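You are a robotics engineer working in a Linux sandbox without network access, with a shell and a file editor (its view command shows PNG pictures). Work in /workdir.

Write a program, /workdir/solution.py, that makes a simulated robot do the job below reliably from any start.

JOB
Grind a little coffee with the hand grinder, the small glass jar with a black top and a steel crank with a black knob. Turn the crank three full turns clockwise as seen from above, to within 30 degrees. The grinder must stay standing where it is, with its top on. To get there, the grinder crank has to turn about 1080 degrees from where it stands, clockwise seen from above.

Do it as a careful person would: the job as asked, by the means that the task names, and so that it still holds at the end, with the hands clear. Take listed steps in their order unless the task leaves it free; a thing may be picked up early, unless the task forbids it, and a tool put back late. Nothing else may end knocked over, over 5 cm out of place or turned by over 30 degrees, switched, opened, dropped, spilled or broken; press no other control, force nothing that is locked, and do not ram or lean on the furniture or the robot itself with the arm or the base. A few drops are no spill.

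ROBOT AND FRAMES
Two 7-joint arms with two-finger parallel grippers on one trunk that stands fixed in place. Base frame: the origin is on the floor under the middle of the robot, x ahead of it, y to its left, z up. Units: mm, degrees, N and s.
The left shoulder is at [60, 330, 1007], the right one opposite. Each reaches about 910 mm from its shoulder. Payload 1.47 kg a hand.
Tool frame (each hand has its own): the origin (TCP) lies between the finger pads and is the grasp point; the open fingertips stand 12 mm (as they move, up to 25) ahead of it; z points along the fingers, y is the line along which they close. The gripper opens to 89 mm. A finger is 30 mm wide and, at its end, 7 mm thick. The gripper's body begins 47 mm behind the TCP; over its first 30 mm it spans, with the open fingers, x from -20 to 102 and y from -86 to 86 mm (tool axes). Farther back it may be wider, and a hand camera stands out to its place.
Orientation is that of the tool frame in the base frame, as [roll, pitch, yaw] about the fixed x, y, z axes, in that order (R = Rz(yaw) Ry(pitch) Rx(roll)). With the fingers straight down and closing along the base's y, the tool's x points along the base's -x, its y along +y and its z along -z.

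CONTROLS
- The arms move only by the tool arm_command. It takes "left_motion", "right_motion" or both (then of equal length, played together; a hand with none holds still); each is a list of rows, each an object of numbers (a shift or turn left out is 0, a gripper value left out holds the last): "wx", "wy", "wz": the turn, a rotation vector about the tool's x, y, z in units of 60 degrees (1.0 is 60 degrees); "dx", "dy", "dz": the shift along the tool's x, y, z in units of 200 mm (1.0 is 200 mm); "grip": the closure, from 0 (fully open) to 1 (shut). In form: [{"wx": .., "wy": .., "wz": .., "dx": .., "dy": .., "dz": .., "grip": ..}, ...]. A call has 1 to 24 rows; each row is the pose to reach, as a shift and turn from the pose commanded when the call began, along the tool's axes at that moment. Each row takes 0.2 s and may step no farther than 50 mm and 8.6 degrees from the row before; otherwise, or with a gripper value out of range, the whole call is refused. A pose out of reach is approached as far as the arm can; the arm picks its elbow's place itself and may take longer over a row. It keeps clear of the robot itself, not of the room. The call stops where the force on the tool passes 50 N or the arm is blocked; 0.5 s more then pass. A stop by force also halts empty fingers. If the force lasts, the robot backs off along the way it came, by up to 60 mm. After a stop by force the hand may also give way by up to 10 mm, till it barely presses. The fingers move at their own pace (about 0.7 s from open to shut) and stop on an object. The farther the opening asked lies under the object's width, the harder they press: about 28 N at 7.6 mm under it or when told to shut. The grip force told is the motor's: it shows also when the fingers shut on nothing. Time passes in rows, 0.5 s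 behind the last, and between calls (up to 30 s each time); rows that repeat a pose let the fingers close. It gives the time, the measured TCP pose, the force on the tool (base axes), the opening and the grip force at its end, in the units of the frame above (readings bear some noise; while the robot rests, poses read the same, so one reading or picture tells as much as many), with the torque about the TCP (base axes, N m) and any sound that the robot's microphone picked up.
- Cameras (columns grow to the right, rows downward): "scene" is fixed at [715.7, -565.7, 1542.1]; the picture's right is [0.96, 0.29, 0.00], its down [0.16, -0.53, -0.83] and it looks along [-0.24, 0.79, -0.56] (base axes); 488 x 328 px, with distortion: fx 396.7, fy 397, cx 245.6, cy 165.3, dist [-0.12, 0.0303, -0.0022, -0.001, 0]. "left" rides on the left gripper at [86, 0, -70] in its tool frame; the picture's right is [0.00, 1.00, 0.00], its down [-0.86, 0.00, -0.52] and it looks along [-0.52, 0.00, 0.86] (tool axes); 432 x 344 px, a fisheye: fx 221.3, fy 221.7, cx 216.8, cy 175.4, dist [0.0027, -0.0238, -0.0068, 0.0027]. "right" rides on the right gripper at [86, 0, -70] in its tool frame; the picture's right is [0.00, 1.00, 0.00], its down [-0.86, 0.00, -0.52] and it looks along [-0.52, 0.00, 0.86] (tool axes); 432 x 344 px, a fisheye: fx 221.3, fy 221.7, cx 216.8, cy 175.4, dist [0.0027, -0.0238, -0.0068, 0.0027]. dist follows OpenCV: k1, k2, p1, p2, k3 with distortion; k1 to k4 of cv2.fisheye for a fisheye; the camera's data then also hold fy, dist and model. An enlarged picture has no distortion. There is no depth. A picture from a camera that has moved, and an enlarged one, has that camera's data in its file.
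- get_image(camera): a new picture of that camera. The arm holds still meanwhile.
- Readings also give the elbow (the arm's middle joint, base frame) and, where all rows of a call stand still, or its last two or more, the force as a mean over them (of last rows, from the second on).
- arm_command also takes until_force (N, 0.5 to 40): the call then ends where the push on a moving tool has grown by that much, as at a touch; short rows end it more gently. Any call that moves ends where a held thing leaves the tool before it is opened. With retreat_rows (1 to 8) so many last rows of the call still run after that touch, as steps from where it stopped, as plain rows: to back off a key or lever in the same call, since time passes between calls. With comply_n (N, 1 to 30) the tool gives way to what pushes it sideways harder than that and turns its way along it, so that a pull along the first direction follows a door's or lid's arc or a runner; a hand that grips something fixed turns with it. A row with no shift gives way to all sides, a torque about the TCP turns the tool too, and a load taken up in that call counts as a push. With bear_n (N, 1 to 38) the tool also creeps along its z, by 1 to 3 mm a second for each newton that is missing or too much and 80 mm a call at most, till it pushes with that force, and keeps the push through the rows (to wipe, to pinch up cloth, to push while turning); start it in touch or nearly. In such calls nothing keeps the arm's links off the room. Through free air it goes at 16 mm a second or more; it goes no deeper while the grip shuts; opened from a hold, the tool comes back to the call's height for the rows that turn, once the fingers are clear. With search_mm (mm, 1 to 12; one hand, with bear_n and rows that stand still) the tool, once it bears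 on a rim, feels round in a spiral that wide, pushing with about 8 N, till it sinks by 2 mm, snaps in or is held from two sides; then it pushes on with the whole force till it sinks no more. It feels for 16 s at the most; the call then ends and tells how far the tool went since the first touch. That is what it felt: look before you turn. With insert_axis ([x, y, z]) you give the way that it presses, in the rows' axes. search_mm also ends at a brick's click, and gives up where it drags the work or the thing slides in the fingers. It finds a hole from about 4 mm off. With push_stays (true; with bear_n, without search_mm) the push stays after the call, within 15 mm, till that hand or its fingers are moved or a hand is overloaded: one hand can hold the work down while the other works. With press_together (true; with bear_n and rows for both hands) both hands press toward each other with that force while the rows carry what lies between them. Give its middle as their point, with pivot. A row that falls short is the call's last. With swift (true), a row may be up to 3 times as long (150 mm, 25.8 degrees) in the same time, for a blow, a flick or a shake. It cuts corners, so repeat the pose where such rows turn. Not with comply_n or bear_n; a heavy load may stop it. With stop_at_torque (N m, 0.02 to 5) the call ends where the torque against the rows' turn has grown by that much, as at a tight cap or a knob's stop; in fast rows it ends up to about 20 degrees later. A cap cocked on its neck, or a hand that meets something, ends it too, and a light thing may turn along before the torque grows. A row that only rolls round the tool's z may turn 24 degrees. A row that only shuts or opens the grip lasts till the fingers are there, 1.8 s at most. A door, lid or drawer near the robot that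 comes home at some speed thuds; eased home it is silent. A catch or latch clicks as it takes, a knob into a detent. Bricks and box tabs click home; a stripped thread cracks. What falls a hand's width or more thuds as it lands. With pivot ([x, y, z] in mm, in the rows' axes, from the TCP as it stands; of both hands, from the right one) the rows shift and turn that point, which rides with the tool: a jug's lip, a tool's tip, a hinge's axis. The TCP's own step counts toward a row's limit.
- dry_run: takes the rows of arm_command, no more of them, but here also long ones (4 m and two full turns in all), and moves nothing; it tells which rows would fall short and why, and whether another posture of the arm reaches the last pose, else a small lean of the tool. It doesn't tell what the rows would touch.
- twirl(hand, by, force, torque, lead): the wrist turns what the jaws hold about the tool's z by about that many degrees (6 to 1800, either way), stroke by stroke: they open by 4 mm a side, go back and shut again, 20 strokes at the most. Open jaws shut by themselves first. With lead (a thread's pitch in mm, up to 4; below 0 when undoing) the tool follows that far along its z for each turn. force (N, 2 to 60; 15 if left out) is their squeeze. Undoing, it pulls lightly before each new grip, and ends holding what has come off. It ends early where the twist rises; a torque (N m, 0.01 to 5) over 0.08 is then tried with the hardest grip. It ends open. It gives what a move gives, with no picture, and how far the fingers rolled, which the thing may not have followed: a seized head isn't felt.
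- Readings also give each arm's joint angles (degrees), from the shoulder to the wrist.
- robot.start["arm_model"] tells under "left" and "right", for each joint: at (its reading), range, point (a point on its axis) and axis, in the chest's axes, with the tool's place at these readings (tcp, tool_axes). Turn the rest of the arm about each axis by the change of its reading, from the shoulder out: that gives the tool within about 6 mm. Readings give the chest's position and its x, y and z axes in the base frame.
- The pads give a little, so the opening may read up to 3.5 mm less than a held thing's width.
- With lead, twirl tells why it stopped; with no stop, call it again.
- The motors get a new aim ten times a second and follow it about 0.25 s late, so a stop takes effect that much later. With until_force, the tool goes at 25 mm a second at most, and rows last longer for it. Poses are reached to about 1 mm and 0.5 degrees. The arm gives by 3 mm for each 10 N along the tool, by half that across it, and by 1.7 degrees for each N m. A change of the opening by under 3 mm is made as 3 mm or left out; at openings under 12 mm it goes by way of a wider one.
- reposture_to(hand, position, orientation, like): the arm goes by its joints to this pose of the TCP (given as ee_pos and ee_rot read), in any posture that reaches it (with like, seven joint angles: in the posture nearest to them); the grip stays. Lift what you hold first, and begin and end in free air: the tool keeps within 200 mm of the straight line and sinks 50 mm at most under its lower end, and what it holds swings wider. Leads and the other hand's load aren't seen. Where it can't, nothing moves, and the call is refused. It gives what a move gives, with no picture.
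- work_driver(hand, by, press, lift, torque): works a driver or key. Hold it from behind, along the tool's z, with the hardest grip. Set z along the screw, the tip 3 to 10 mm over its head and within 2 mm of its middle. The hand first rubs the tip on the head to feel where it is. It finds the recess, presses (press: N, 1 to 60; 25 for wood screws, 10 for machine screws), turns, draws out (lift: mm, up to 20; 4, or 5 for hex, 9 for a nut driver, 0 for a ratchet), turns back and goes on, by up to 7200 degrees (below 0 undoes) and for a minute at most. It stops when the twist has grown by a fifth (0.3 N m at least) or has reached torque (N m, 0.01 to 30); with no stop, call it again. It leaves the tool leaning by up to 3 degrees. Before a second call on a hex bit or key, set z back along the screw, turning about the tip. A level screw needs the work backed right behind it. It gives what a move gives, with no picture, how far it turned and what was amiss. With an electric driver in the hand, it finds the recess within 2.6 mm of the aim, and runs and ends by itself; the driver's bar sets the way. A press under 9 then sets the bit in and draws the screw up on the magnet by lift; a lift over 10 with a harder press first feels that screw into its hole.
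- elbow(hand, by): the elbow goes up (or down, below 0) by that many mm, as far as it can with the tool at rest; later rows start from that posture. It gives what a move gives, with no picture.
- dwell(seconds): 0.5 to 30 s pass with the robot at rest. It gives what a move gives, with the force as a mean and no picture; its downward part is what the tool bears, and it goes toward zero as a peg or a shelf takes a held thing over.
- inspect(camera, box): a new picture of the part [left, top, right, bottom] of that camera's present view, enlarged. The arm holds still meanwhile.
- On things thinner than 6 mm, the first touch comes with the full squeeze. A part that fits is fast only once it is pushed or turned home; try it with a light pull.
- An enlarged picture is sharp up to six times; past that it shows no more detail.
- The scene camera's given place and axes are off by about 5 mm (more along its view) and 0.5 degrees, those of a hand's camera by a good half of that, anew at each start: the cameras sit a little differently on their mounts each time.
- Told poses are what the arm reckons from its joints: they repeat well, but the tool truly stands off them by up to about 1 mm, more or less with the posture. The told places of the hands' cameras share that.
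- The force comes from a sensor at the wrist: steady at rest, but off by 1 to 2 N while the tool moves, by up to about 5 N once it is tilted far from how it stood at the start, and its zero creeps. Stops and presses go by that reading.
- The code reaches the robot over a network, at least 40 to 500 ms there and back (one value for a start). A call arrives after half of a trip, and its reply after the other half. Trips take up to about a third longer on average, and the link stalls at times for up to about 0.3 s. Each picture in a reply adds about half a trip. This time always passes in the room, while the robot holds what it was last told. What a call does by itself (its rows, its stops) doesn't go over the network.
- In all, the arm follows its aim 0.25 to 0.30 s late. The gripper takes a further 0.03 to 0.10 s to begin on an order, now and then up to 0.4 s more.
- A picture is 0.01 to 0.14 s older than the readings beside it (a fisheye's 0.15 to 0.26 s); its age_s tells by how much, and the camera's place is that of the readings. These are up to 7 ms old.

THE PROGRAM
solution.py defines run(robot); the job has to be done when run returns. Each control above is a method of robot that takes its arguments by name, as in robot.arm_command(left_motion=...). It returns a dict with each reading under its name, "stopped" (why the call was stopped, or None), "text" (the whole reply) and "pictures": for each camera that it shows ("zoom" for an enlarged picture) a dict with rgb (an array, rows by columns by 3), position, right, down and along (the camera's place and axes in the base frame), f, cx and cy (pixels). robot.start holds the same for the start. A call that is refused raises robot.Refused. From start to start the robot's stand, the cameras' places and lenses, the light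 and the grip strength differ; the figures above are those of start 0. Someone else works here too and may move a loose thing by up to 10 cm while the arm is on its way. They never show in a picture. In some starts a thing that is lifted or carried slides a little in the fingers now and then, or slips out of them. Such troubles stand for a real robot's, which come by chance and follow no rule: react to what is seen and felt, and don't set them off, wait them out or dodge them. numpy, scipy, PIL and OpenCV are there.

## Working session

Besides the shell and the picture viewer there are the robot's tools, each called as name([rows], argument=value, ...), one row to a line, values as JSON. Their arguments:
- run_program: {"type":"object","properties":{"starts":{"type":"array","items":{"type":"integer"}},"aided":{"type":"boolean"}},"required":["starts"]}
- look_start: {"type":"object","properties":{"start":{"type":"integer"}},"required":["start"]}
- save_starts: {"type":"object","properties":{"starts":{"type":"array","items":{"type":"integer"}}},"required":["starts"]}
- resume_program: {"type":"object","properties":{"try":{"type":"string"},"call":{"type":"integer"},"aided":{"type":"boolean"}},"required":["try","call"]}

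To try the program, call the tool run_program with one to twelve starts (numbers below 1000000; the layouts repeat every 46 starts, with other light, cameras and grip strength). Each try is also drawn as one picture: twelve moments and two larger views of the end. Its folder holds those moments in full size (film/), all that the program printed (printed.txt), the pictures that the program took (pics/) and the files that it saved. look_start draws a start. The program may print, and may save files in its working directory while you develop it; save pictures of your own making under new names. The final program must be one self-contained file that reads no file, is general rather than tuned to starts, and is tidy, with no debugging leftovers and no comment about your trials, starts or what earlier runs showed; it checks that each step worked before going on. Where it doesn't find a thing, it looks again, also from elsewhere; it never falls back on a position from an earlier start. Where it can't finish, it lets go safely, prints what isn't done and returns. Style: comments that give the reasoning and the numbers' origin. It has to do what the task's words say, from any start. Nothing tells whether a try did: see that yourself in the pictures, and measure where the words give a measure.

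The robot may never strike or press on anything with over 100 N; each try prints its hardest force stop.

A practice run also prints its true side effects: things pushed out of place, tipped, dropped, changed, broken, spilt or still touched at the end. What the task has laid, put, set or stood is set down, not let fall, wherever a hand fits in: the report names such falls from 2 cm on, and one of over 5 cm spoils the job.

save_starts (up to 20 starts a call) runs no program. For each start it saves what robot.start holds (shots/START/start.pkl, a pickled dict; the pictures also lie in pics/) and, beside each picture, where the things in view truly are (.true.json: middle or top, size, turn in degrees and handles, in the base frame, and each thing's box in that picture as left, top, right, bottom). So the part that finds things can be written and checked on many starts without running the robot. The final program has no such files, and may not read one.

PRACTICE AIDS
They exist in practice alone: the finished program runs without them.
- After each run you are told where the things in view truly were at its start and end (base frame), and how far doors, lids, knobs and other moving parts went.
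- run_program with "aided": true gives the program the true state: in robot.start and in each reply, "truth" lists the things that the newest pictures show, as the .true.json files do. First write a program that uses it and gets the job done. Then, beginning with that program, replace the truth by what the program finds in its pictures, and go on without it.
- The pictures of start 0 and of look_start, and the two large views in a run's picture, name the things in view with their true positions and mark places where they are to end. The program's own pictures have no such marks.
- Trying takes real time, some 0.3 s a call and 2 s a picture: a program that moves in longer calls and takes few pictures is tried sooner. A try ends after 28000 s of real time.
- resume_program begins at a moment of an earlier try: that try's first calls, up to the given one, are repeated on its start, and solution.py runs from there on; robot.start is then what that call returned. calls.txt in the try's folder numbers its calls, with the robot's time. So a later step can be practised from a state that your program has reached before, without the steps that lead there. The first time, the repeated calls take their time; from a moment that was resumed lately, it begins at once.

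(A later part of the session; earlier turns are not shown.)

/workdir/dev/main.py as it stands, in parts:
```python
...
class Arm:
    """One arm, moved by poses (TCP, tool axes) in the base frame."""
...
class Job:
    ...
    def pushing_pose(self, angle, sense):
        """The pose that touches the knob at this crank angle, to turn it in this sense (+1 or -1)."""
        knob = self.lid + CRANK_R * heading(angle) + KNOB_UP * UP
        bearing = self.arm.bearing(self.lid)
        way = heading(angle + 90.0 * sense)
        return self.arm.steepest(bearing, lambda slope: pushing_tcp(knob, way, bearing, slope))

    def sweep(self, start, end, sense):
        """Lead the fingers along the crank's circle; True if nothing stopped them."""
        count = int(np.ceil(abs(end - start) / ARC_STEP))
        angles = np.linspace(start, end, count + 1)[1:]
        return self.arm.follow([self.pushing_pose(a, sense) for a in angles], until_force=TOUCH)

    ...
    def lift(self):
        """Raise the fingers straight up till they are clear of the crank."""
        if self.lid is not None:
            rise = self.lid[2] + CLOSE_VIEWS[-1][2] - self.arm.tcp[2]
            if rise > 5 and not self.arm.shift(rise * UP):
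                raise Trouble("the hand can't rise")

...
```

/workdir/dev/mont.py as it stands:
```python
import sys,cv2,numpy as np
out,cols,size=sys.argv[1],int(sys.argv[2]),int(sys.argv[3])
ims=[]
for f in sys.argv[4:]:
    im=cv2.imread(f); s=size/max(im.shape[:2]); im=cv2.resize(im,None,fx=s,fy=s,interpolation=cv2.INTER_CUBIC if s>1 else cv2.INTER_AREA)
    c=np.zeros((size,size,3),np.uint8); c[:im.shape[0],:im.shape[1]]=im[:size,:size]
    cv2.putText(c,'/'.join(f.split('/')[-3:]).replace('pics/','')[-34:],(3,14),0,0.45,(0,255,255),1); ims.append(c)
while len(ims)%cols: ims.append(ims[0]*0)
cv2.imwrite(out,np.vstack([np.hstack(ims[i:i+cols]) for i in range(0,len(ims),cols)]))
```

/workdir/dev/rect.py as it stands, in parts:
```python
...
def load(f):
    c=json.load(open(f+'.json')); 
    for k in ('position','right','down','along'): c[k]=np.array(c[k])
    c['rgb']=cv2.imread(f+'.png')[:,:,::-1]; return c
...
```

run_program(starts=[3,9], aided=true)

```text
start 3: the program ran to its end; ended at 120 s after 64 calls; force stops 0; side effects: none; picture: runs/010_start3/film.png
truly, at the start (base frame, mm): grinder crank middle [823.0, 2.0, 963.0], turned to -0.0 degrees (shut 0.0, open 360.0)
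truly, at the end (base frame, mm): grinder crank middle [823.0, 3.0, 963.0], turned to -1078.8 degrees (shut 0.0, open 360.0); coffee grinder middle [770.0, 50.0, 906.0], turned -91.0 degrees; grinder jar middle [770.0, 50.0, 836.0], turned -91.0 degrees; wooden board middle [1020.0, 70.0, 806.0], turned -90.0 degrees
truly, parts that move: grinder crank turns from 0 (shut) to 360 (open) degrees: -0 at the start, -1078.8 to -0 on the way, -1078.8 at the end; stove knob turns from 0 (shut) to 160 (open) degrees: 0 at the start, 0 to 0 on the way, 0 at the end; rice cooker lid turns from 0 (shut) to 86 (open) degrees: 86 at the start, 86 to 86 on the way, 86 at the end
  survey [774  48 938] -> (array([770,  50, 934]), np.float64(-43.0)) mount [ 1.9 -0.5  1.5]
  push [  -43. -1123.] [-1123. -1123.]
  follow short: at [ 853.2   47.2 1096.2] for [array([ 854. ,   47.5, 1114. ]), array([ 649.1,   97.7, 1114. ])]
Not done: the hand can't get to its place for looking. The crank was last measured at -0 of 1080 degrees clockwise.

start 9: the program ran to its end; ended at 136 s after 69 calls; force stops 0; side effects: none; picture: runs/010_start9/film.png
truly, at the start (base frame, mm): grinder crank middle [773.0, 2.0, 963.0], turned to -0.0 degrees (shut 0.0, open 360.0)
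truly, at the end (base frame, mm): grinder crank middle [774.0, 4.0, 963.0], turned to -1077.2 degrees (shut 0.0, open 360.0); coffee grinder middle [720.0, 50.0, 906.0], turned -91.0 degrees; grinder jar middle [720.0, 50.0, 836.0], turned -91.0 degrees
truly, parts that move: grinder crank turns from 0 (shut) to 360 (open) degrees: -0 at the start, -1077.2 to -0 on the way, -1077.2 at the end; stove knob turns from 0 (shut) to 160 (open) degrees: 0 at the start, 0 to 0 on the way, 0 at the end; rice cooker lid turns from 0 (shut) to 86 (open) degrees: 86 at the start, 86 to 86 on the way, 86 at the end
  survey [714  48 938] -> (array([719,  51, 936]), np.float64(-42.0)) mount [2.2 0.5 1.7]
  push [  -42. -1122.] [-1122. -1122.]
  survey [719  51 936] -> (array([719,  51, 936]), np.float64(-41.0)) mount [2.2 0.5 1.7]
Done: the crank has turned 1079 degrees clockwise, and the grinder stands where it stood.
```

```bash
cd /workdir; python3 dev/mont.py /tmp/a.png 6 320 $(ls runs/009_start9/pics/*left.png | tail -18)
```

```text
(no output)
```

View /tmp/a.png

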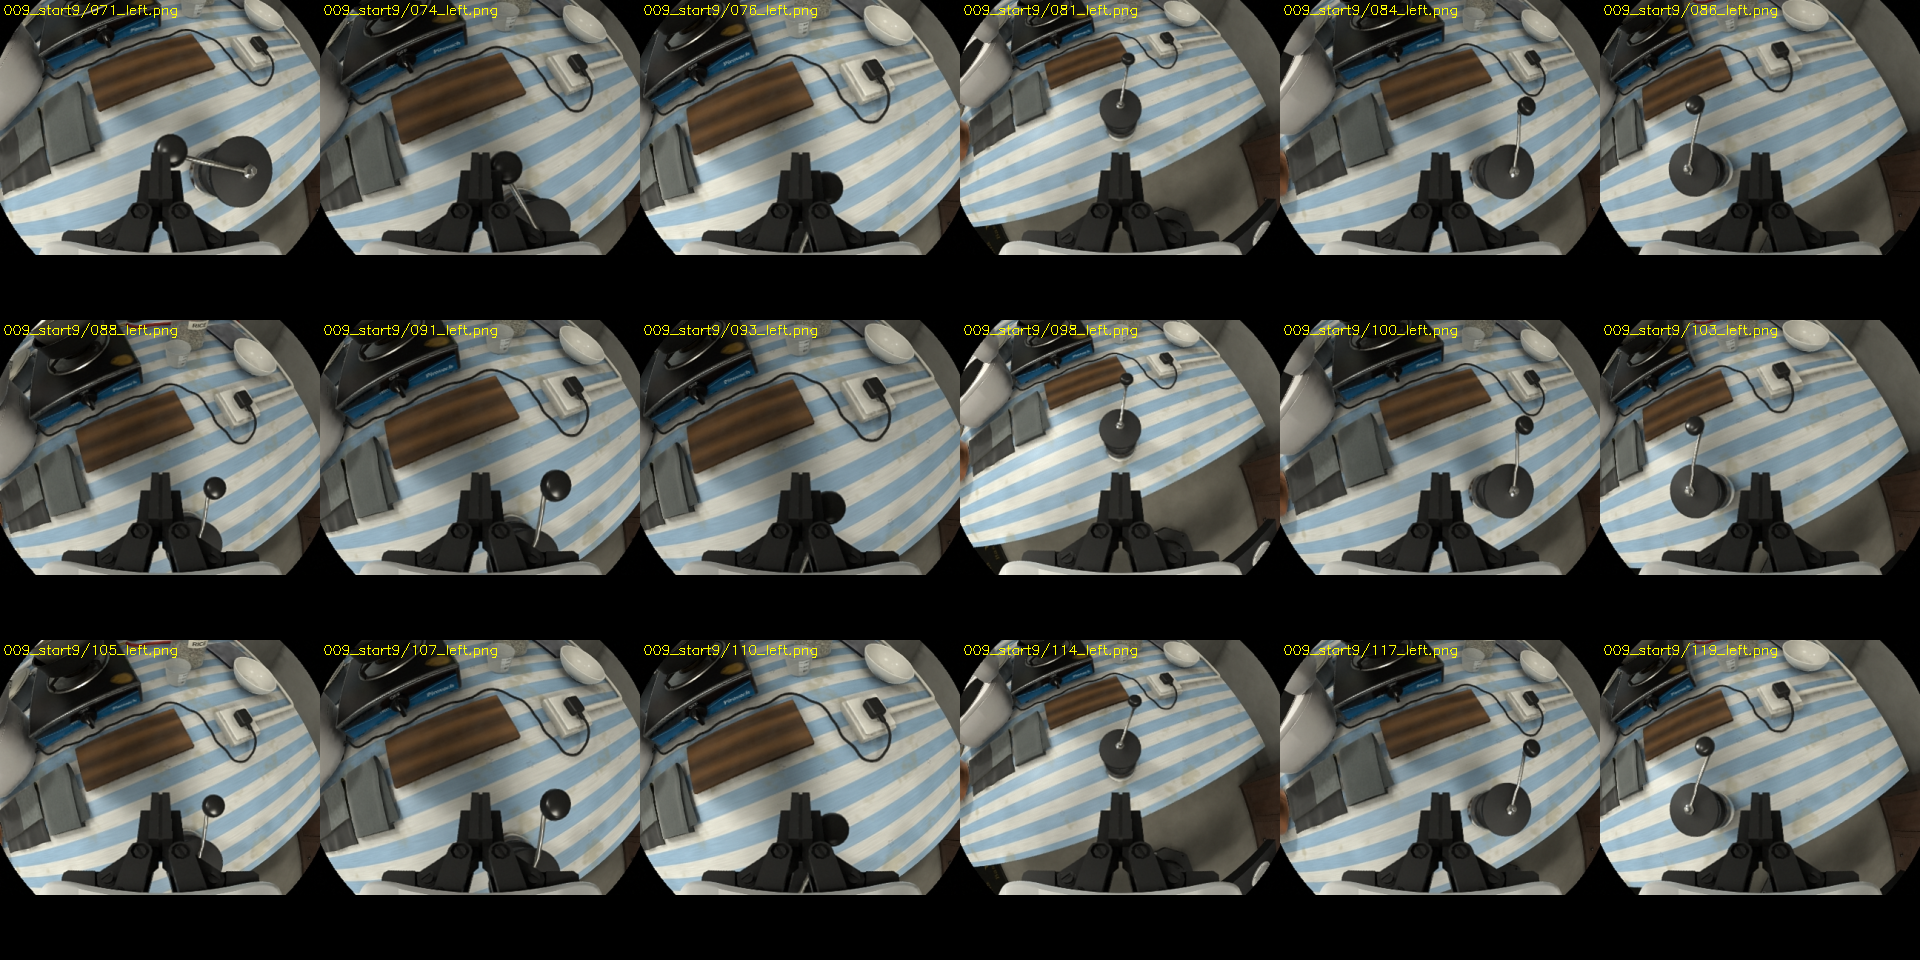

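```bash
cd /workdir; wc -l dev/main.py dev/log.py; cat dev/main.py
```

```text
  562 dev/main.py
   28 dev/log.py
  590 total
"""Turn the crank of a hand coffee grinder three full turns clockwise.

The crank needs well under 1 N at its knob, less than it takes to slide or tip
the grinder. So one hand, with its fingers shut, leads the knob round from
behind, as a finger winds a dial. A grip on the knob would pass every error of
the path on to the loose grinder; a push leaves it free to stand. The other
hand stays away: on the jar, its camera would stand in the crank's way.

The hand's camera finds the lid and the knob, watches that they keep their
places on the way round, and measures the crank again at the end.

Units are mm, degrees and N. Angles about the vertical count counter-clockwise
from the base's x, so a clockwise turn is negative.
"""

import cv2
import numpy as np
from scipy.ndimage import map_coordinates
from scipy.spatial.transform import Rotation

TURN = -1080.0
TURN_TOLERANCE = 10.0  # a third of what the job allows

# The grinder, measured on enlarged side views. Its place, called "lid" below,
# is the middle of the lid's rim, and heights count from there.
LID_R = 41.0
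COLUMN = ((0, LID_R), (-30, 36), (-65, 38), (-95, 41), (-128, 41))  # (height, radius) down to the foot
CRANK_R = 86.0  # from the axis to the knob
KNOB_R = 13.5
KNOB_UP = 41.0  # the knob's widest place

# The shut fingers in the tool frame, measured likewise: pads and their outer
# ribs as boxes, and the hand's outline as its camera sees it on the plane of
# the pads' upper face (z, half width).
PAD_X, TIP_Z = 15.5, 25.0
FINGER_BOXES = (((-PAD_X, -7, -15), (PAD_X, 7, TIP_Z)), ((-8, -14, -15), (8, 14, 16)))
OUTLINE_Z = (-40, -39, -36, -21, -18, 5, 6, 22)
OUTLINE_HALF = (300, 45, 30, 16, 11.7, 11.7, 6.1, 6.1)

# The fingers' lowest edge runs this far under the knob's widest place: low
# enough not to ride over it, and not so low as to hook under its bulge.
TIP_BELOW_KNOB = 13.0
# Steep fingers push level in every direction, but straight down the arm does
# not reach across the table. Under 25 degrees the hand would brush the hub.
SLOPES = np.arange(45.0, 24.0, -1.0)
# Elbow up, wrist unrolled, camera on top and so clear of the grinder.
POSTURE = [25.0, 0.0, 0.0, 120.0, 0.0, 15.0, 0.0]

BACK_OFF = 22.0  # degrees behind the knob for going down and up: a gap of 30 mm
HOVER = 55.0  # lifts the fingertips 30 mm over the knob's top
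ARC_STEP = 5.0  # per row; the chord strays 0.1 mm from the circle
ARC_PER_LOOK = 45.0
TOUCH = 6.0  # stops a move near the grinder; the reading is off by up to 2 N in motion

# Where the grinder is sought: the space at table height that the arms can work in.
SEARCH_MIDDLE, SEARCH_REACH = (690, 0, 950), (240, 360, 108)
# Places high over that space to look again from, two at a time for depth.
LOOKOUTS = (((470, 130, 1200), (470, -70, 1200)), ((600, -110, 1170), (600, 190, 1170)))
# Close views as (ahead, left, up) of the lid. The first shows the crank's whole
# circle past the fingers; the others look down from both sides, for the height.
CLOSE_VIEWS = ((-130, 0, 180), (-10, 100, 120), (-10, -100, 120))

# Scores run from 0 (no likeness) to 1 (a perfect match).
COLUMN_MIN, RIM_MIN, KNOB_MIN = 0.42, 0.5, 0.35
VISIBLE_MIN = 0.3  # share of an outline that has to be in sight to judge it

UP = np.array([0.0, 0.0, 1.0])


class Trouble(Exception):
    """The job can't go on."""


def heading(degrees):
    """Level unit vector, or vectors, at this angle about the vertical."""
    a = np.radians(degrees)
    return np.stack([np.cos(a), np.sin(a), np.zeros_like(a)], -1)


def spokes(count):
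    return heading(np.arange(count) * 360.0 / count)


def unit(v):
    return v / np.linalg.norm(v, axis=-1, keepdims=True)


def wrapped(degrees):
    return (degrees + 180.0) % 360.0 - 180.0


# ---------------------------------------------------------------- seeing


class View:
    """One picture, read at the places where points of the room fall in it."""

    def __init__(self, picture, tool=None):
        """tool is the pose of the shut hand that carries the camera, if its outline is to be left out."""
        self.camera = picture
        self.tool = tool
        self.eye = np.array(picture["position"], float)
        self.axes = np.array([picture[k] for k in ("right", "down", "along")], float)
        # Only black is dark in all three colours, and differences of the
        # logarithm don't depend on how bright the light is.
        smooth = cv2.GaussianBlur(picture["rgb"].astype(np.float32), (0, 0), 0.7)
        self.light = np.log(smooth.max(axis=2) + 10)

    def read(self, points):
        """Brightness at the points, and whether they lie in the picture."""
        x, y, z = np.moveaxis((points - self.eye) @ self.axes.T, -1, 0)
        off_axis = np.arctan2(np.hypot(x, y), z)
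        k = self.camera["dist"]
        if self.camera["model"] == "fisheye":
            t = off_axis ** 2
            s = off_axis * (1 + t * (k[0] + t * (k[1] + t * (k[2] + t * k[3]))))
            s = s / np.maximum(np.hypot(x, y), 1e-9)
            u, v = x * s, y * s
        else:
            x, y = x / np.maximum(z, 1), y / np.maximum(z, 1)
            t = x * x + y * y
            s = 1 + t * (k[0] + t * (k[1] + t * k[4]))
            u = x * s + 2 * k[2] * x * y + k[3] * (t + 2 * x * x)
            v = y * s + 2 * k[3] * x * y + k[2] * (t + 2 * y * y)
        u = u * self.camera["f"] + self.camera["cx"]
        v = v * self.camera["fy"] + self.camera["cy"]
        rows, columns = self.light.shape
        # The fisheye's picture turns black some 60 degrees off its axis.
        inside = (off_axis < np.radians(58)) & (u > 1) & (u < columns - 2) & (v > 1) & (v < rows - 2)
        return map_coordinates(self.light, [v, u], order=1, mode="nearest"), inside

    def behind_hand(self, points):
        """Whether the camera's own hand hides the points, with 3 to 4 mm to spare."""
        if self.tool is None:
            return np.zeros(points.shape[:-1], bool)
        tcp, axes = self.tool
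        eye, ray = (self.eye - tcp) @ axes, (points - self.eye) @ axes
        hit = eye + ray * (PAD_X - eye[0]) / np.minimum(ray[..., :1], -1e-6)
        half = np.interp(hit[..., 2] - 4, OUTLINE_Z, OUTLINE_HALF, right=-np.inf)
        return abs(hit[..., 1]) < half + 3

    def on_column(self, points, lids):
        """Whether the lines of sight through the points meet the grinder's body."""
        ray = points - self.eye
        meets = np.zeros(points.shape[:-1], bool)
        for height, radius in COLUMN:
            t = (lids[..., 2:] + height - self.eye[2]) / np.minimum(ray[..., 2:], -1e-6)
            miss = (self.eye + ray * t - lids)[..., :2]
            meets |= (miss ** 2).sum(-1) < radius ** 2
        return meets

    def both_sides(self, inner, outer, lids):
        """Brightness just inside and just outside an outline, each with the mask of what counts."""
        dark, dark_ok = self.read(inner)
        light, light_ok = self.read(outer)
        dark_ok &= ~self.behind_hand(inner)
        light_ok &= ~self.behind_hand(outer) & ~self.on_column(outer, lids)
        return dark, dark_ok, light, light_ok

    def column(self, lids, band):
        """Score of an evenly dark upright column on a lighter ground, for each place.

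        It is close to the correlation with such a template. It takes in the
        whole body, as the collar alone looks much like the lid.
        """
        lids = lids[:, None]
        inner, outer = (lids + np.concatenate([spokes(12) * (r + side) + UP * h for h, r in COLUMN])
                        for side in (-band, band))
        dark, dark_ok, light, light_ok = self.both_sides(inner, outer, lids)
        contrast, spread = 0.0, 0.1  # the floor under the spread keeps faint shading from scoring
        for sign, value, ok in ((-1, dark, dark_ok), (1, light, light_ok)):
            weight = ok / (ok.sum(1, keepdims=True) + 1e-9)
            mean = (value * weight).sum(1)
            contrast = contrast + sign * mean
            spread = spread + ((value - mean[:, None]) ** 2 * weight).sum(1)
        return contrast / np.sqrt(contrast ** 2 + 2 * spread) * dark_ok.mean(1) * light_ok.any(1)

    def edge(self, inner, outer, lids):
        """Strength of a dark-to-light outline, and the share of it that is in sight.

        A twofold step in brightness (0.7 in the logarithm) counts nearly in full.
        """
        dark, dark_ok, light, light_ok = self.both_sides(inner, outer, lids)
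        ok = dark_ok & light_ok
        return (np.tanh((light - dark) / 0.7) * ok).mean(-1), ok.mean(-1)

    def rim(self, lids, band):
        """The edge measure of the lid's rim, for each place."""
        lids = lids[:, None]
        return self.edge(lids + spokes(36) * (LID_R - band), lids + spokes(36) * (LID_R + band), lids)

    def knob(self, lid, angles, band=3.5):
        """The edge measure of the knob, round as seen from above, for each crank angle."""
        knobs = (lid + CRANK_R * heading(angles) + KNOB_UP * UP)[:, None]
        sight = unit(knobs - self.eye)
        across = unit(np.cross(sight, self.axes[1]))
        c, s, _ = spokes(24).T[..., None]
        ring = c * across + s * np.cross(sight, across)
        return self.edge(knobs + ring * (KNOB_R - band), knobs + ring * (KNOB_R + band), lid)


def pooled(edges):
    """One score from the edge measures of some views; the 0.1 marks down a glimpse."""
    strength, visible = np.mean(edges, axis=0)
    return strength / (visible + 0.1)


def best_place(score, middle, reach, step):
    """The best point of a grid round the middle, and its score."""
    sides = [m + step * np.arange(-(r // step), r // step + 1) for m, r in zip(middle, reach)]
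    places = np.stack(np.meshgrid(*sides), -1).reshape(-1, 3)
    parts = np.array_split(places, len(places) // 4000 + 1)  # to save memory
    scores = np.concatenate([score(part) for part in parts])
    return places[scores.argmax()], scores.max()


def find_column(views, middle, reach, step):
    """The grinder's rough place, or None."""
    lid, score = best_place(lambda p: np.mean([v.column(p, 0.75 * step) for v in views], axis=0),
                            middle, reach, step)
    return lid if score >= COLUMN_MIN else None


def fit_lid(views, guess):
    """The lid's exact place near the guess, or None unless all views agree on it."""
    lid = find_column(views, guess, (32, 32, 24), 8)
    if lid is None:
        return None
    for reach, step, band in ((12, 3, 4.0), (3, 1, 2.5)):
        lid, _ = best_place(lambda p: pooled([v.rim(p, band) for v in views]), lid, [reach] * 3, step)
    return lid if all(pooled([v.rim(lid[None], 3.0)])[0] >= RIM_MIN for v in views) else None


def fit_crank(views, lid):
    """The crank's angle, or None unless one place on its circle stands out."""
    angles = np.arange(-180.0, 180.0)
    scores = pooled([v.knob(lid, angles) for v in views])
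    angle = angles[scores.argmax()]
    rival = scores[abs(wrapped(angles - angle)) > 25].max()  # more than a knob's width away
    return angle if scores.max() >= max(KNOB_MIN, 1.5 * rival) else None


def fit_mount(views):
    """How far the hand's camera sits from its told place, in the tool frame.

    It is off by some 3 mm, and the shut fingertips, whose place is known,
    appear shifted the other way. Along the line of sight this shows nothing.
    """
    tip_z, tip_half, rib_half = OUTLINE_Z[-1], OUTLINE_HALF[-1], OUTLINE_HALF[-3]
    marks = [((y, tip_z), (0, 2.0)) for y in (-4, -3, 3, 4)]  # (y, z) of an edge, and a step out of it
    for side in (-1, 1):
        marks += [((side * tip_half, z), (side * 1.2, 0)) for z in (11, 15, 19)]
        marks += [((side * rib_half, z), (side * 1.2, 0)) for z in (-10, -5, 0)]
    on = np.array([(PAD_X, *place) for place, _ in marks])
    out = np.array([(0, *step) for _, step in marks])

    def score(shifts):
        steps = []
        for view in views:
            tcp, axes = view.tool
            dark, light = (view.read(tcp + (on + s * out + shifts[:, None]) @ axes.T)[0] for s in (-1, 1))
            steps.append(np.tanh((light - dark) / 0.7).mean(1))
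        return np.mean(steps, axis=0)

    shift, match = best_place(score, (0, 0, 0), (0, 9, 15), 0.5)
    if match < RIM_MIN:
        return np.zeros(3)
    tcp, axes = views[0].tool
    sight = unit(np.array([PAD_X, 0, tip_z]) - (views[0].eye - tcp) @ axes)
    return sight * (shift @ sight) - shift


def in_place(view, lid, angle):
    """Whether the lid and the knob are where they should be: True, False, or None if hidden."""
    def verdict(edges, least):
        if np.median(edges[1]) < VISIBLE_MIN:
            return None
        return bool(pooled([edges]).max() >= least)

    # The path bears errors of some 7 mm, and 12 degrees are 18 mm at the knob.
    near = lid + np.concatenate([spokes(8) * r for r in (0, 2.5, 5)])
    return (verdict(view.rim(near, 3.0), RIM_MIN),
            verdict(view.knob(lid, angle + np.arange(-12.0, 13.0)), KNOB_MIN))


# ---------------------------------------------------------------- moving


def tool_axes(bearing, slope):
    """Tool axes, as columns, for fingers that point this way and this far down, camera on top."""
    z = heading(bearing) * np.cos(np.radians(slope)) - UP * np.sin(np.radians(slope))
    y = heading(bearing - 90.0)
    return np.stack([np.cross(y, z), y, z], axis=1)


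def pushing_tcp(knob, way, bearing, slope):
    """Where the TCP stands when the shut fingers touch the knob from behind to push it this way."""
    axes = tool_axes(bearing, slope)
    # The middle of the fingers' level section at the knob's height goes on the
    # knob's tangent, so the push is as little sideways as their shape allows.
    tan = np.tan(np.radians(slope))
    middle = axes @ (-PAD_X, 0, TIP_Z) + TIP_BELOW_KNOB * (UP + heading(bearing) * (tan - 1 / tan) / 2)
    ahead = middle + np.arange(0, 80, 0.2)[:, None] * way
    local = ahead @ axes
    gap = np.min([np.linalg.norm(local - np.clip(local, *box), axis=1) for box in FINGER_BOXES], axis=0)
    return knob - ahead[np.argmax(gap >= KNOB_R)]


class Arm:
    """One arm, moved by poses (TCP, tool axes) in the base frame."""

    def __init__(self, robot, side):
        self.robot, self.side = robot, side
        self.note(robot.start)
        model = robot.start["arm_model"][side]
        shoulder, elbow, wrist = (np.array(model["point"][i]) for i in (0, 3, 4))
        self.shoulder = robot.start["chest position"] + shoulder @ np.array(robot.start["chest axes"])
        # 15 mm short of the full stretch, where the elbow would have to whip round.
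        self.stretch = np.linalg.norm(elbow - shoulder) + np.linalg.norm(wrist - elbow) - 15
        x, y, z = np.array(model["tool_axes"]) @ (wrist - model["tcp"])
        self.wrist = np.array([-np.hypot(x, y), 0, z])  # in the tool frame, in POSTURE

    def note(self, reply):
        self.tcp = np.array(reply[self.side + "_ee_pos"], float)
        self.axes = Rotation.from_euler("xyz", reply[self.side + "_ee_rot"], degrees=True).as_matrix()
        self.opening = reply[self.side + "_opening"]

    def bearing(self, place):
        x, y, _ = place - self.shoulder
        return np.degrees(np.arctan2(y, x))

    def steepest(self, bearing, tcp_at):
        """The steepest pose in reach; tcp_at gives the TCP for a slope."""
        for slope in SLOPES:
            tcp, axes = tcp_at(slope), tool_axes(bearing, slope)
            if np.linalg.norm(tcp + axes @ self.wrist - self.shoulder) <= self.stretch:
                return tcp, axes
        raise Trouble("the crank's circle is out of reach")

    def command(self, rows, **options):
        reply = self.robot.arm_command(**{self.side + "_motion": rows}, **options)
        self.note(reply)
        return not reply["stopped"]

    def follow(self, poses, **options):
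        """Go through the poses on straight lines; True if the last one was reached."""
        steps, (tcp, axes) = [], (self.tcp, self.axes)
        for to_tcp, to_axes in poses:
            turn = Rotation.from_matrix(axes.T @ to_axes).as_rotvec()
            # Well inside a row's limits of 50 mm and 8.6 degrees.
            count = int(max(np.linalg.norm(to_tcp - tcp) / 30, np.degrees(np.linalg.norm(turn)) / 5)) + 1
            for t in np.arange(1, count + 1) / count:
                steps.append((tcp + (to_tcp - tcp) * t, axes @ Rotation.from_rotvec(turn * t).as_matrix()))
            tcp, axes = to_tcp, to_axes
        for first in range(0, len(steps), 24):
            if not self.command([self.row(*step) for step in steps[first:first + 24]], **options):
                return False
        return np.linalg.norm(self.tcp - tcp) < 5  # poses are reached to about 1 mm

    def row(self, tcp, axes):
        shift = (tcp - self.tcp) @ self.axes / 200
        turn = Rotation.from_matrix(self.axes.T @ axes).as_rotvec(degrees=True) / 60
        return dict(zip(("dx", "dy", "dz", "wx", "wy", "wz"), map(float, (*shift, *turn))))

    def shift(self, by, **options):
        return self.follow([(self.tcp + by, self.axes)], **options)

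    def reposture(self, tcp, axes):
        orientation = Rotation.from_matrix(axes).as_euler("xyz", degrees=True)
        self.note(self.robot.reposture_to(hand=self.side, position=tcp.tolist(),
                                          orientation=orientation.tolist(), like=POSTURE))
        return np.linalg.norm(self.tcp - tcp) < 5

    def shut(self):
        for _ in range(3):
            self.command([{"grip": 1.0}])
            if self.opening < 2:
                return
        raise Trouble("the fingers don't shut")


# ---------------------------------------------------------------- the job


class Job:
    def __init__(self, robot):
        self.robot = robot
        self.arm = None
        self.in_posture = False
        self.mount = np.zeros(3)
        self.lid = None  # the grinder's place as last measured
        self.turned = 0.0  # as far as the pictures have confirmed it

    def choose_arm(self, guess):
        """The nearer arm works; the other steps aside to give it room."""
        arms = [Arm(self.robot, side) for side in ("left", "right")]
        if guess is not None:
            arms.sort(key=lambda arm: np.linalg.norm(guess - arm.shoulder))
        self.arm, idle = arms
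        if not idle.shift(np.array([0, np.sign(idle.shoulder[1]) * 150, 0])):
            raise Trouble("the other hand can't step aside")
        self.arm.shut()

    def view(self):
        picture = self.robot.get_image(camera=self.arm.side)["pictures"][self.arm.side]
        view = View(picture, (self.arm.tcp, self.arm.axes))
        view.eye += self.arm.axes @ self.mount
        return view

    def view_from(self, tcp, bearing):
        """Move through free air, rising first and sinking last, and take a picture."""
        arm = self.arm
        tcp, axes = arm.steepest(bearing, lambda slope: tcp)
        if self.in_posture:
            corner = np.array([*arm.tcp[:2], tcp[2]]) if tcp[2] > arm.tcp[2] else np.array([*tcp[:2], arm.tcp[2]])
            arrived = arm.follow([(corner, axes), (tcp, axes)])
        else:
            arrived = self.in_posture = arm.reposture(tcp, axes)
        if not arrived:
            raise Trouble("the hand can't get to its place for looking")
        return self.view()

    def survey(self, guess):
        """Measure the lid's place and the crank's angle from close by; None if they aren't there."""
        bearing = self.arm.bearing(guess)
        frame = np.array([heading(bearing), heading(bearing + 90.0), UP])
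        views, lid = [], guess
        for offset in CLOSE_VIEWS:
            views.append(self.view_from(lid + offset @ frame, bearing))
            # The hand comes lower only while each picture bears the place out.
            lid = fit_lid(views, lid)
            if lid is None:
                return None
        correction = fit_mount(views)
        self.mount = self.mount + correction
        for view in views:
            view.eye += view.tool[1] @ correction
        lid = fit_lid(views, lid)
        angle = None if lid is None else fit_crank(views, lid)
        return None if angle is None else (lid, angle)

    def search_again(self, lookouts):
        places = np.array(lookouts, float)
        views = [self.view_from(place, self.arm.bearing(place)) for place in places]
        views.append(View(self.robot.get_image(camera="scene")["pictures"]["scene"]))
        return find_column(views, SEARCH_MIDDLE, SEARCH_REACH, 12)

    def locate(self, guess):
        """Update the grinder's place and return the crank's angle, searching anew if need be."""
        found = None if guess is None else self.survey(guess)
        for lookouts in LOOKOUTS * 2:
            if found is None:
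                guess = self.search_again(lookouts)
                found = None if guess is None else self.survey(guess)
        if found is None:
            raise Trouble("no upright grinder with its crank is to be seen")
        self.lid, angle = found
        return angle

    def pushing_pose(self, angle, sense):
        """The pose that touches the knob at this crank angle, to turn it in this sense (+1 or -1)."""
        knob = self.lid + CRANK_R * heading(angle) + KNOB_UP * UP
        bearing = self.arm.bearing(self.lid)
        way = heading(angle + 90.0 * sense)
        return self.arm.steepest(bearing, lambda slope: pushing_tcp(knob, way, bearing, slope))

    def sweep(self, start, end, sense):
        """Lead the fingers along the crank's circle; True if nothing stopped them."""
        count = int(np.ceil(abs(end - start) / ARC_STEP))
        angles = np.linspace(start, end, count + 1)[1:]
        return self.arm.follow([self.pushing_pose(a, sense) for a in angles], until_force=TOUCH)

    def enter(self, angle, sense):
        """Set the fingers down behind the knob. Someone may have moved the grinder, so look on the way."""
        tcp, axes = self.pushing_pose(angle - sense * BACK_OFF, sense)
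        for height, options in ((HOVER, {}), (0.0, {"until_force": TOUCH})):
            if not self.arm.follow([(tcp + height * UP, axes)], **options):
                return False
            seen = in_place(self.view(), self.lid, angle)
            if False in seen or True not in seen:
                return False
        return True

    def push(self, angle, goal):
        """Push the knob toward the goal while all looks right, and take the fingers out.

        Returns the angle at which the knob was last seen and the one it was
        pushed to; it now stands between the two.
        """
        sense = np.sign(goal - angle)
        self.pushing_pose(self.arm.bearing(self.lid), sense)  # the farthest point: is it in reach?
        confirmed = reached = angle
        if self.enter(angle, sense):
            fingers = angle - sense * BACK_OFF
            for target in np.linspace(angle, goal, int(np.ceil(abs(goal - angle) / ARC_PER_LOOK)) + 1)[1:]:
                free = self.sweep(fingers, target, sense)
                fingers = reached = target
                if not free:
                    break
                lid_seen, knob_seen = in_place(self.view(), self.lid, target)
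                if knob_seen:
                    confirmed = target
                # The fingers hide the knob for a third of each turn, not for two.
                if lid_seen is False or knob_seen is False or abs(target - confirmed) > 240:
                    break
            # Back away first: rising beside the knob would rub it or hook it.
            if free:
                self.sweep(fingers, fingers - sense * BACK_OFF, sense)
            else:
                self.arm.shift(-20 * heading(reached + 90.0 * sense), until_force=TOUCH)
        self.lift()
        return confirmed, reached

    def lift(self):
        """Raise the fingers straight up till they are clear of the crank."""
        if self.lid is not None:
            rise = self.lid[2] + CLOSE_VIEWS[-1][2] - self.arm.tcp[2]
            if rise > 5 and not self.arm.shift(rise * UP):
                raise Trouble("the hand can't rise")

    def withdraw(self):
        """Leave the hand well above and before the grinder."""
        self.lift()
        if self.in_posture:
            self.arm.shift(60 * UP - 120 * heading(self.arm.bearing(self.arm.tcp)))

    def grind(self):
        views = [View(picture) for picture in self.robot.start["pictures"].values()]
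        guess = find_column(views, SEARCH_MIDDLE, SEARCH_REACH, 12)
        self.choose_arm(guess)
        angle = self.locate(guess)
        stand, setbacks = self.lid, 0
        while abs(TURN - self.turned) > TURN_TOLERANCE:
            if setbacks > 3:
                raise Trouble("the crank doesn't follow the fingers")
            confirmed, reached = self.push(angle, angle + TURN - self.turned)
            before, left = angle, abs(TURN - self.turned)
            angle = self.locate(self.lid)
            if reached == before:
                stand = self.lid  # untouched: whatever has moved, someone else moved it
            else:
                # A picture gives the angle but for whole turns; the push tells those.
                about = (confirmed + reached) / 2
                self.turned += about + wrapped(angle - about) - before
            setbacks += abs(TURN - self.turned) > left - ARC_PER_LOOK / 2
        # Its height tells that the top is on; 15 mm are well beyond the error of measuring.
        moved = np.linalg.norm(self.lid - stand)
        if moved > 15:
            raise Trouble(f"the grinder now stands {moved:.0f} mm from where it stood")


def run(robot):
    job = Job(robot)
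    try:
        job.grind()
        print(f"Done: the crank has turned {-job.turned:.0f} degrees clockwise, and the grinder stands where it stood.")
    except (Trouble, robot.Refused) as why:
        print(f"Not done: {why}. The crank was last measured at {-job.turned:.0f} of {-TURN:.0f} degrees clockwise.")
    try:
        job.withdraw()
    except (Trouble, robot.Refused) as why:
        print(f"The hand could not be taken clear: {why}.")
```

```bash
cd /workdir; cat dev/log.py; ls runs | tail -30; cat dev/mont.py
```

```text
# ---- development logging
np.set_printoptions(precision=1,suppress=True,linewidth=200)
def _wrap(owner,name,fmt):
    f=getattr(owner,name) if not isinstance(owner,dict) else owner[name]
    def g(*a,**k):
        r=f(*a,**k); s=fmt(a,r)
        if s: print(' ',name,s)
        return r
    if isinstance(owner,dict): owner[name]=g
    else: setattr(owner,name,g)
def _inp(a,r):
    v,l,ang=a; near=l+np.concatenate([spokes(8)*q for q in (0,2.5,5)])
    e1=v.rim(near,3.); e2=v.knob(l,ang+np.arange(-12.,13))
    if False in r or VERB: return '%.0f %s '%(ang,r)+' '.join('%.2f(%.2f)'%(pooled([e]).max(),np.median(e[1])) for e in (e1,e2))
VERB=False
_wrap(globals(),'in_place',_inp)
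_wrap(globals(),'fit_lid',lambda a,r:'%d views -> None'%len(a[0]) if r is None else '')
_wrap(Job,'survey',lambda a,r:'%s -> %s mount %s'%(a[1],r,a[0].mount))
_wrap(Job,'search_again',lambda a,r:str(r))
_wrap(Job,'push',lambda a,r:'%s %s'%(np.array(a[1:]),np.array(r)))
def _command(self,rows,**o):
    reply=self.robot.arm_command(**{self.side+'_motion':rows},**o); self.note(reply)
    if reply['stopped']: print('  STOP',reply['stopped'],self.tcp,reply[self.side+'_force'],reply[self.side+'_joint angles'])
    return not reply['stopped']
Arm.command=_command
_wrap(Arm,'follow',lambda a,r:'' if r else 'short: at %s for %s'%(a[0].tcp,[p[0] for p in a[1]][-2:]))
002_start1
004_start4
005_start4
006_start4
007_start3
007_start5
008_start0
008_start1
008_start10
008_start12
008_start13
008_start14
008_start17
008_start18
008_start2
008_start20
008_start6
008_start8
009_start1
009_start3
009_start5
009_start6
009_start7
009_start9
010_start3
010_start9
import sys,cv2,numpy as np
out,cols,size=sys.argv[1],int(sys.argv[2]),int(sys.argv[3])
ims=[]
for f in sys.argv[4:]:
    im=cv2.imread(f); s=size/max(im.shape[:2]); im=cv2.resize(im,None,fx=s,fy=s,interpolation=cv2.INTER_CUBIC if s>1 else cv2.INTER_AREA)
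    c=np.zeros((size,size,3),np.uint8); c[:im.shape[0],:im.shape[1]]=im[:size,:size]
    cv2.putText(c,'/'.join(f.split('/')[-3:]).replace('pics/','')[-34:],(3,14),0,0.45,(0,255,255),1); ims.append(c)
while len(ims)%cols: ims.append(ims[0]*0)
cv2.imwrite(out,np.vstack([np.hstack(ims[i:i+cols]) for i in range(0,len(ims),cols)]))
```

```bash
cd /workdir; cat runs/009_start9/calls.txt | cut -c1-200 | sed -n 1,100p; ls runs/009_start9 runs/009_start9/pics | head -80; cat runs/010_start9/printed.txt
```

```text
1 7.6 s arm_command
2 9.1 s arm_command
3 12.9 s reposture_to
4 13.1 s get_image
5 15.7 s arm_command
6 15.9 s get_image
7 19.2 s arm_command
8 19.4 s get_image
9 22.4 s arm_command
10 22.6 s get_image
11 25.7 s arm_command
12 25.9 s get_image
13 30.8 s arm_command
14 31.0 s get_image
15 34.7 s arm_command
16 34.9 s get_image
17 38.8 s arm_command
18 39.0 s get_image
19 42.8 s arm_command
20 43.0 s get_image
21 46.6 s arm_command
22 46.8 s get_image
23 50.5 s arm_command
24 50.6 s get_image
25 54.6 s arm_command
26 54.8 s get_image
27 59.2 s arm_command
28 59.4 s get_image
29 63.0 s arm_command
30 63.2 s get_image
31 66.9 s arm_command
32 67.1 s get_image
33 71.0 s arm_command
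34 71.2 s get_image
35 74.8 s arm_command
36 75.0 s get_image
37 78.5 s arm_command
38 78.8 s get_image
39 82.5 s arm_command
40 82.7 s get_image
41 86.6 s arm_command
42 86.8 s get_image
43 90.4 s arm_command
44 90.6 s get_image
45 94.2 s arm_command
46 94.4 s get_image
47 98.1 s arm_command
48 98.3 s get_image
49 102.2 s arm_command
50 102.4 s get_image
51 106.1 s arm_command
52 106.3 s get_image
53 109.8 s arm_command
54 110.0 s get_image
55 113.6 s arm_command
56 113.8 s get_image
57 117.7 s arm_command
58 117.9 s get_image
59 121.6 s arm_command
60 121.8 s get_image
61 124.0 s arm_command
62 125.5 s arm_command
63 128.0 s arm_command
64 128.2 s get_image
65 130.8 s arm_command
66 131.0 s get_image
67 133.6 s arm_command
68 133.8 s get_image
69 136.8 s arm_command
70 137.0 s get_image
71 140.1 s arm_command
72 140.3 s get_image
73 144.0 s arm_command
74 144.2 s get_image
75 146.4 s arm_command
76 147.8 s arm_command
77 150.6 s arm_command
78 150.8 s get_image
79 153.6 s arm_command
80 153.8 s get_image
81 157.0 s arm_command
82 157.2 s get_image
83 159.4 s arm_command
84 159.6 s get_image
85 163.4 s arm_command
86 163.6 s get_image
87 166.7 s arm_command
88 166.8 s get_image
89 169.1 s arm_command
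90 170.4 s arm_command
91 173.4 s arm_command
92 173.6 s get_image
93 176.2 s arm_command
94 176.4 s get_image
95 179.0 s arm_command
96 179.2 s get_image
97 181.2 s arm_command
runs/009_start9:
calls.txt
film
film.png
pics
printed.txt
solution.py

runs/009_start9/pics:
000_left.json
000_left.png
000_right.json
000_right.png
000_scene.json
000_scene.png
006_left.json
006_left.png
008_left.json
008_left.png
011_left.json
011_left.png
013_left.json
013_left.png
016_left.json
016_left.png
019_left.json
019_left.png
021_left.json
021_left.png
024_left.json
024_left.png
026_left.json
026_left.png
029_left.json
029_left.png
031_left.json
031_left.png
034_left.json
034_left.png
036_left.json
036_left.png
039_left.json
039_left.png
041_left.json
041_left.png
044_left.json
044_left.png
046_left.json
046_left.png
049_left.json
049_left.png
051_left.json
051_left.png
054_left.json
054_left.png
056_left.json
056_left.png
059_left.json
059_left.png
061_left.json
061_left.png
064_left.json
064_left.png
066_left.json
066_left.png
069_left.json
069_left.png
071_left.json
071_left.png
074_left.json
074_left.png
076_left.json
076_left.png
081_left.json
081_left.png
084_left.json
084_left.png
086_left.json
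086_left.png
088_left.json
  survey [714  48 938] -> (array([719,  51, 936]), np.float64(-42.0)) mount [2.2 0.5 1.7]
  push [  -42. -1122.] [-1122. -1122.]
  survey [719  51 936] -> (array([719,  51, 936]), np.float64(-41.0)) mount [2.2 0.5 1.7]
Done: the crank has turned 1079 degrees clockwise, and the grinder stands where it stood.
```

```bash
cd /workdir; cp dev/main.py solution.py; cat >> solution.py <<'EOF'

def run(robot):
    np.set_printoptions(precision=1,suppress=True,linewidth=200)
    def truth(tag):
        r=robot.get_image(camera="left")
        print(tag, r.get("truth"))
        robot.inspect(camera="scene",box=[150,90,330,230])
    print(robot.start.keys())
    print(robot.start.get("truth"))
    r=robot.dwell(seconds=0.5)
    print(r["text"])
    truth("end of push")
    import pickle
    st=pickle.load(open('/workdir/shots/9/start.pkl','rb'))
    st.update({k:v for k,v in r.items() if k.startswith('left_') or k.startswith('right_')})
    robot.start=st
    job=Job(robot); job.arm=Arm(robot,"left"); job.lid=np.array([719.,51,936]); job.in_posture=True
    print(job.arm.tcp, job.pushing_pose(-42,-1)[0])
    job.sweep(-42,-20,-1)
    truth("backed off")
    job.lift()
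    truth("lifted")
EOF
```

```text
(no output)
```

resume_program(try="009_start9", call=60, aided=true)

```text
start 9: the program ran to its end; ended at 128 s after 9 calls; force stops 0; side effects: none; picture: runs/011_start9/film.png
truly, at the start (base frame, mm): grinder crank middle [773.0, 2.0, 963.0], turned to -0.0 degrees (shut 0.0, open 360.0)
truly, at the end (base frame, mm): grinder crank middle [783.0, 18.0, 963.0], turned to -1063.6 degrees (shut 0.0, open 360.0); coffee grinder middle [720.0, 50.0, 906.0], turned -91.0 degrees; grinder jar middle [720.0, 50.0, 836.0], turned -91.0 degrees; wooden board middle [970.0, 70.0, 806.0], turned -90.0 degrees; rice cooker cord middle [991.0, 9.0, 808.0]; stove knob middle [1061.0, 138.0, 850.0], turned to 0.0 degrees (shut 0.0, open 160.0); rice cooker plug middle [925.0, -200.0, 839.0], turned -90.0 degrees; hand towel middle [919.0, 283.0, 811.0], its own corners [[840.0, 237.0, 803.0], [850.0, 232.0, 808.0], [854.0, 215.0, 809.0], [841.0, 239.0, 821.0]], 29% lying open; rice paddle middle [1176.0, 118.0, 1054.0], turned 90.0 degrees; measuring cup middle [1125.0, -120.0, 831.0], turned -90.0 degrees; rice cooker lid middle [1139.0, 321.0, 1121.0], turned to 86.0 degrees (shut 0.0, open 86.0); saucepan middle [1221.0, 83.0, 966.0], turned -110.0 degrees; steel bowl middle [1238.0, 126.0, 988.0], turned -90.0 degrees
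truly, parts that move: grinder crank turns from 0 (shut) to 360 (open) degrees: -0 at the start, -1075.9 to -0 on the way, -1063.6 at the end; stove knob turns from 0 (shut) to 160 (open) degrees: 0 at the start, 0 to 0 on the way, 0 at the end; rice cooker lid turns from 0 (shut) to 86 (open) degrees: 86 at the start, 86 to 86 on the way, 86 at the end
89.0], 'yaw': -110.0, 'tilt': 0, 'foot_top_z': [922.0, 1011.0]}, {'name': 'steel bowl', 'centre': [1238.0, 126.0, 988.0], 'size': [194.0, 189.0, 125.0], 'yaw': -90.0, 'tilt': 0, 'foot_top_z': [926.0, 1051.0]}]
lifted [{'name': 'grinder crank', 'centre': [783.0, 18.0, 963.0], 'handles': [[797.0, 11.0, 969.0]], 'moves': 'turns', 'axis': [0.0, 0.0, 1.0], 'pivot': [720.0, 50.0, 941.0], 'now': -1063.6, 'shut_open': [0.0, 360.0]}, {'name': 'coffee grinder', 'centre': [720.0, 50.0, 906.0], 'size': [82.0, 82.0, 68.0], 'yaw': -91.0, 'tilt': 0, 'foot_top_z': [872.0, 940.0]}, {'name': 'grinder jar', 'centre': [720.0, 50.0, 836.0], 'size': [84.0, 80.0, 72.0], 'yaw': -91.0, 'tilt': 0, 'foot_top_z': [800.0, 872.0]}, {'name': 'wooden board', 'centre': [970.0, 70.0, 806.0], 'size': [270.0, 115.0, 12.0], 'yaw': -90.0, 'tilt': 0, 'foot_top_z': [800.0, 812.0]}, {'name': 'rice cooker cord', 'centre': [991.0, 9.0, 808.0], 'corners': [[1078.0, 324.0, 822.0], [1078.0, 324.0, 822.0], [834.0, -175.0, 812.0], [895.0, -200.0, 850.0]], 'top_z': 853.0}, {'name': 'stove knob', 'centre': [1061.0, 138.0, 850.0], 'handles': [[1053.0, 138.0, 850.0]], 'moves': 'turns', 'axis': [-1.0, 0.0, 0.0], 'pivot': [1071.0, 138.0, 850.0], 'now': 0.0, 'shut_open': [0.0, 160.0]}, {'name': 'rice cooker plug', 'centre': [925.0, -200.0, 839.0], 'size': [36.0, 40.0, 43.0], 'yaw': -90.0, 'tilt': 0, 'foot_top_z': [817.0, 860.0]}, {'name': 'hand towel', 'centre': [919.0, 283.0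, 811.0], 'corners': [[994.0, 333.0, 806.0], [845.0, 345.0, 809.0], [854.0, 215.0, 809.0], [990.0, 226.0, 823.0]], 'top_z': 831.0, 'own_corners': [[840.0, 237.0, 803.0], [850.0, 232.0, 808.0], [854.0, 215.0, 809.0], [841.0, 239.0, 821.0]], 'lies_open': 0.29}, {'name': 'rice paddle', 'centre': [1176.0, 118.0, 1054.0], 'size': [201.0, 60.0, 7.0], 'yaw': 90.0, 'tilt': 0, 'foot_top_z': [1051.0, 1058.0]}, {'name': 'measuring cup', 'centre': [1125.0, -120.0, 831.0], 'size': [70.0, 70.0, 62.0], 'yaw': -90.0, 'tilt': 0, 'foot_top_z': [800.0, 862.0]}, {'name': 'rice cooker lid', 'centre': [1139.0, 321.0, 1121.0], 'handles': [[1137.0, 334.0, 1258.0]], 'moves': 'turns', 'axis': [0.99, 0.16, 0.0], 'pivot': [1137.0, 333.0, 991.0], 'now': 86.0, 'shut_open': [0.0, 86.0]}, {'name': 'saucepan', 'centre': [1221.0, 83.0, 966.0], 'size': [303.0, 199.0, 89.0], 'yaw': -110.0, 'tilt': 0, 'foot_top_z': [922.0, 1011.0]}, {'name': 'steel bowl', 'centre': [1238.0, 126.0, 988.0], 'size': [194.0, 189.0, 125.0], 'yaw': -90.0, 'tilt': 0, 'foot_top_z': [926.0, 1051.0]}]
```

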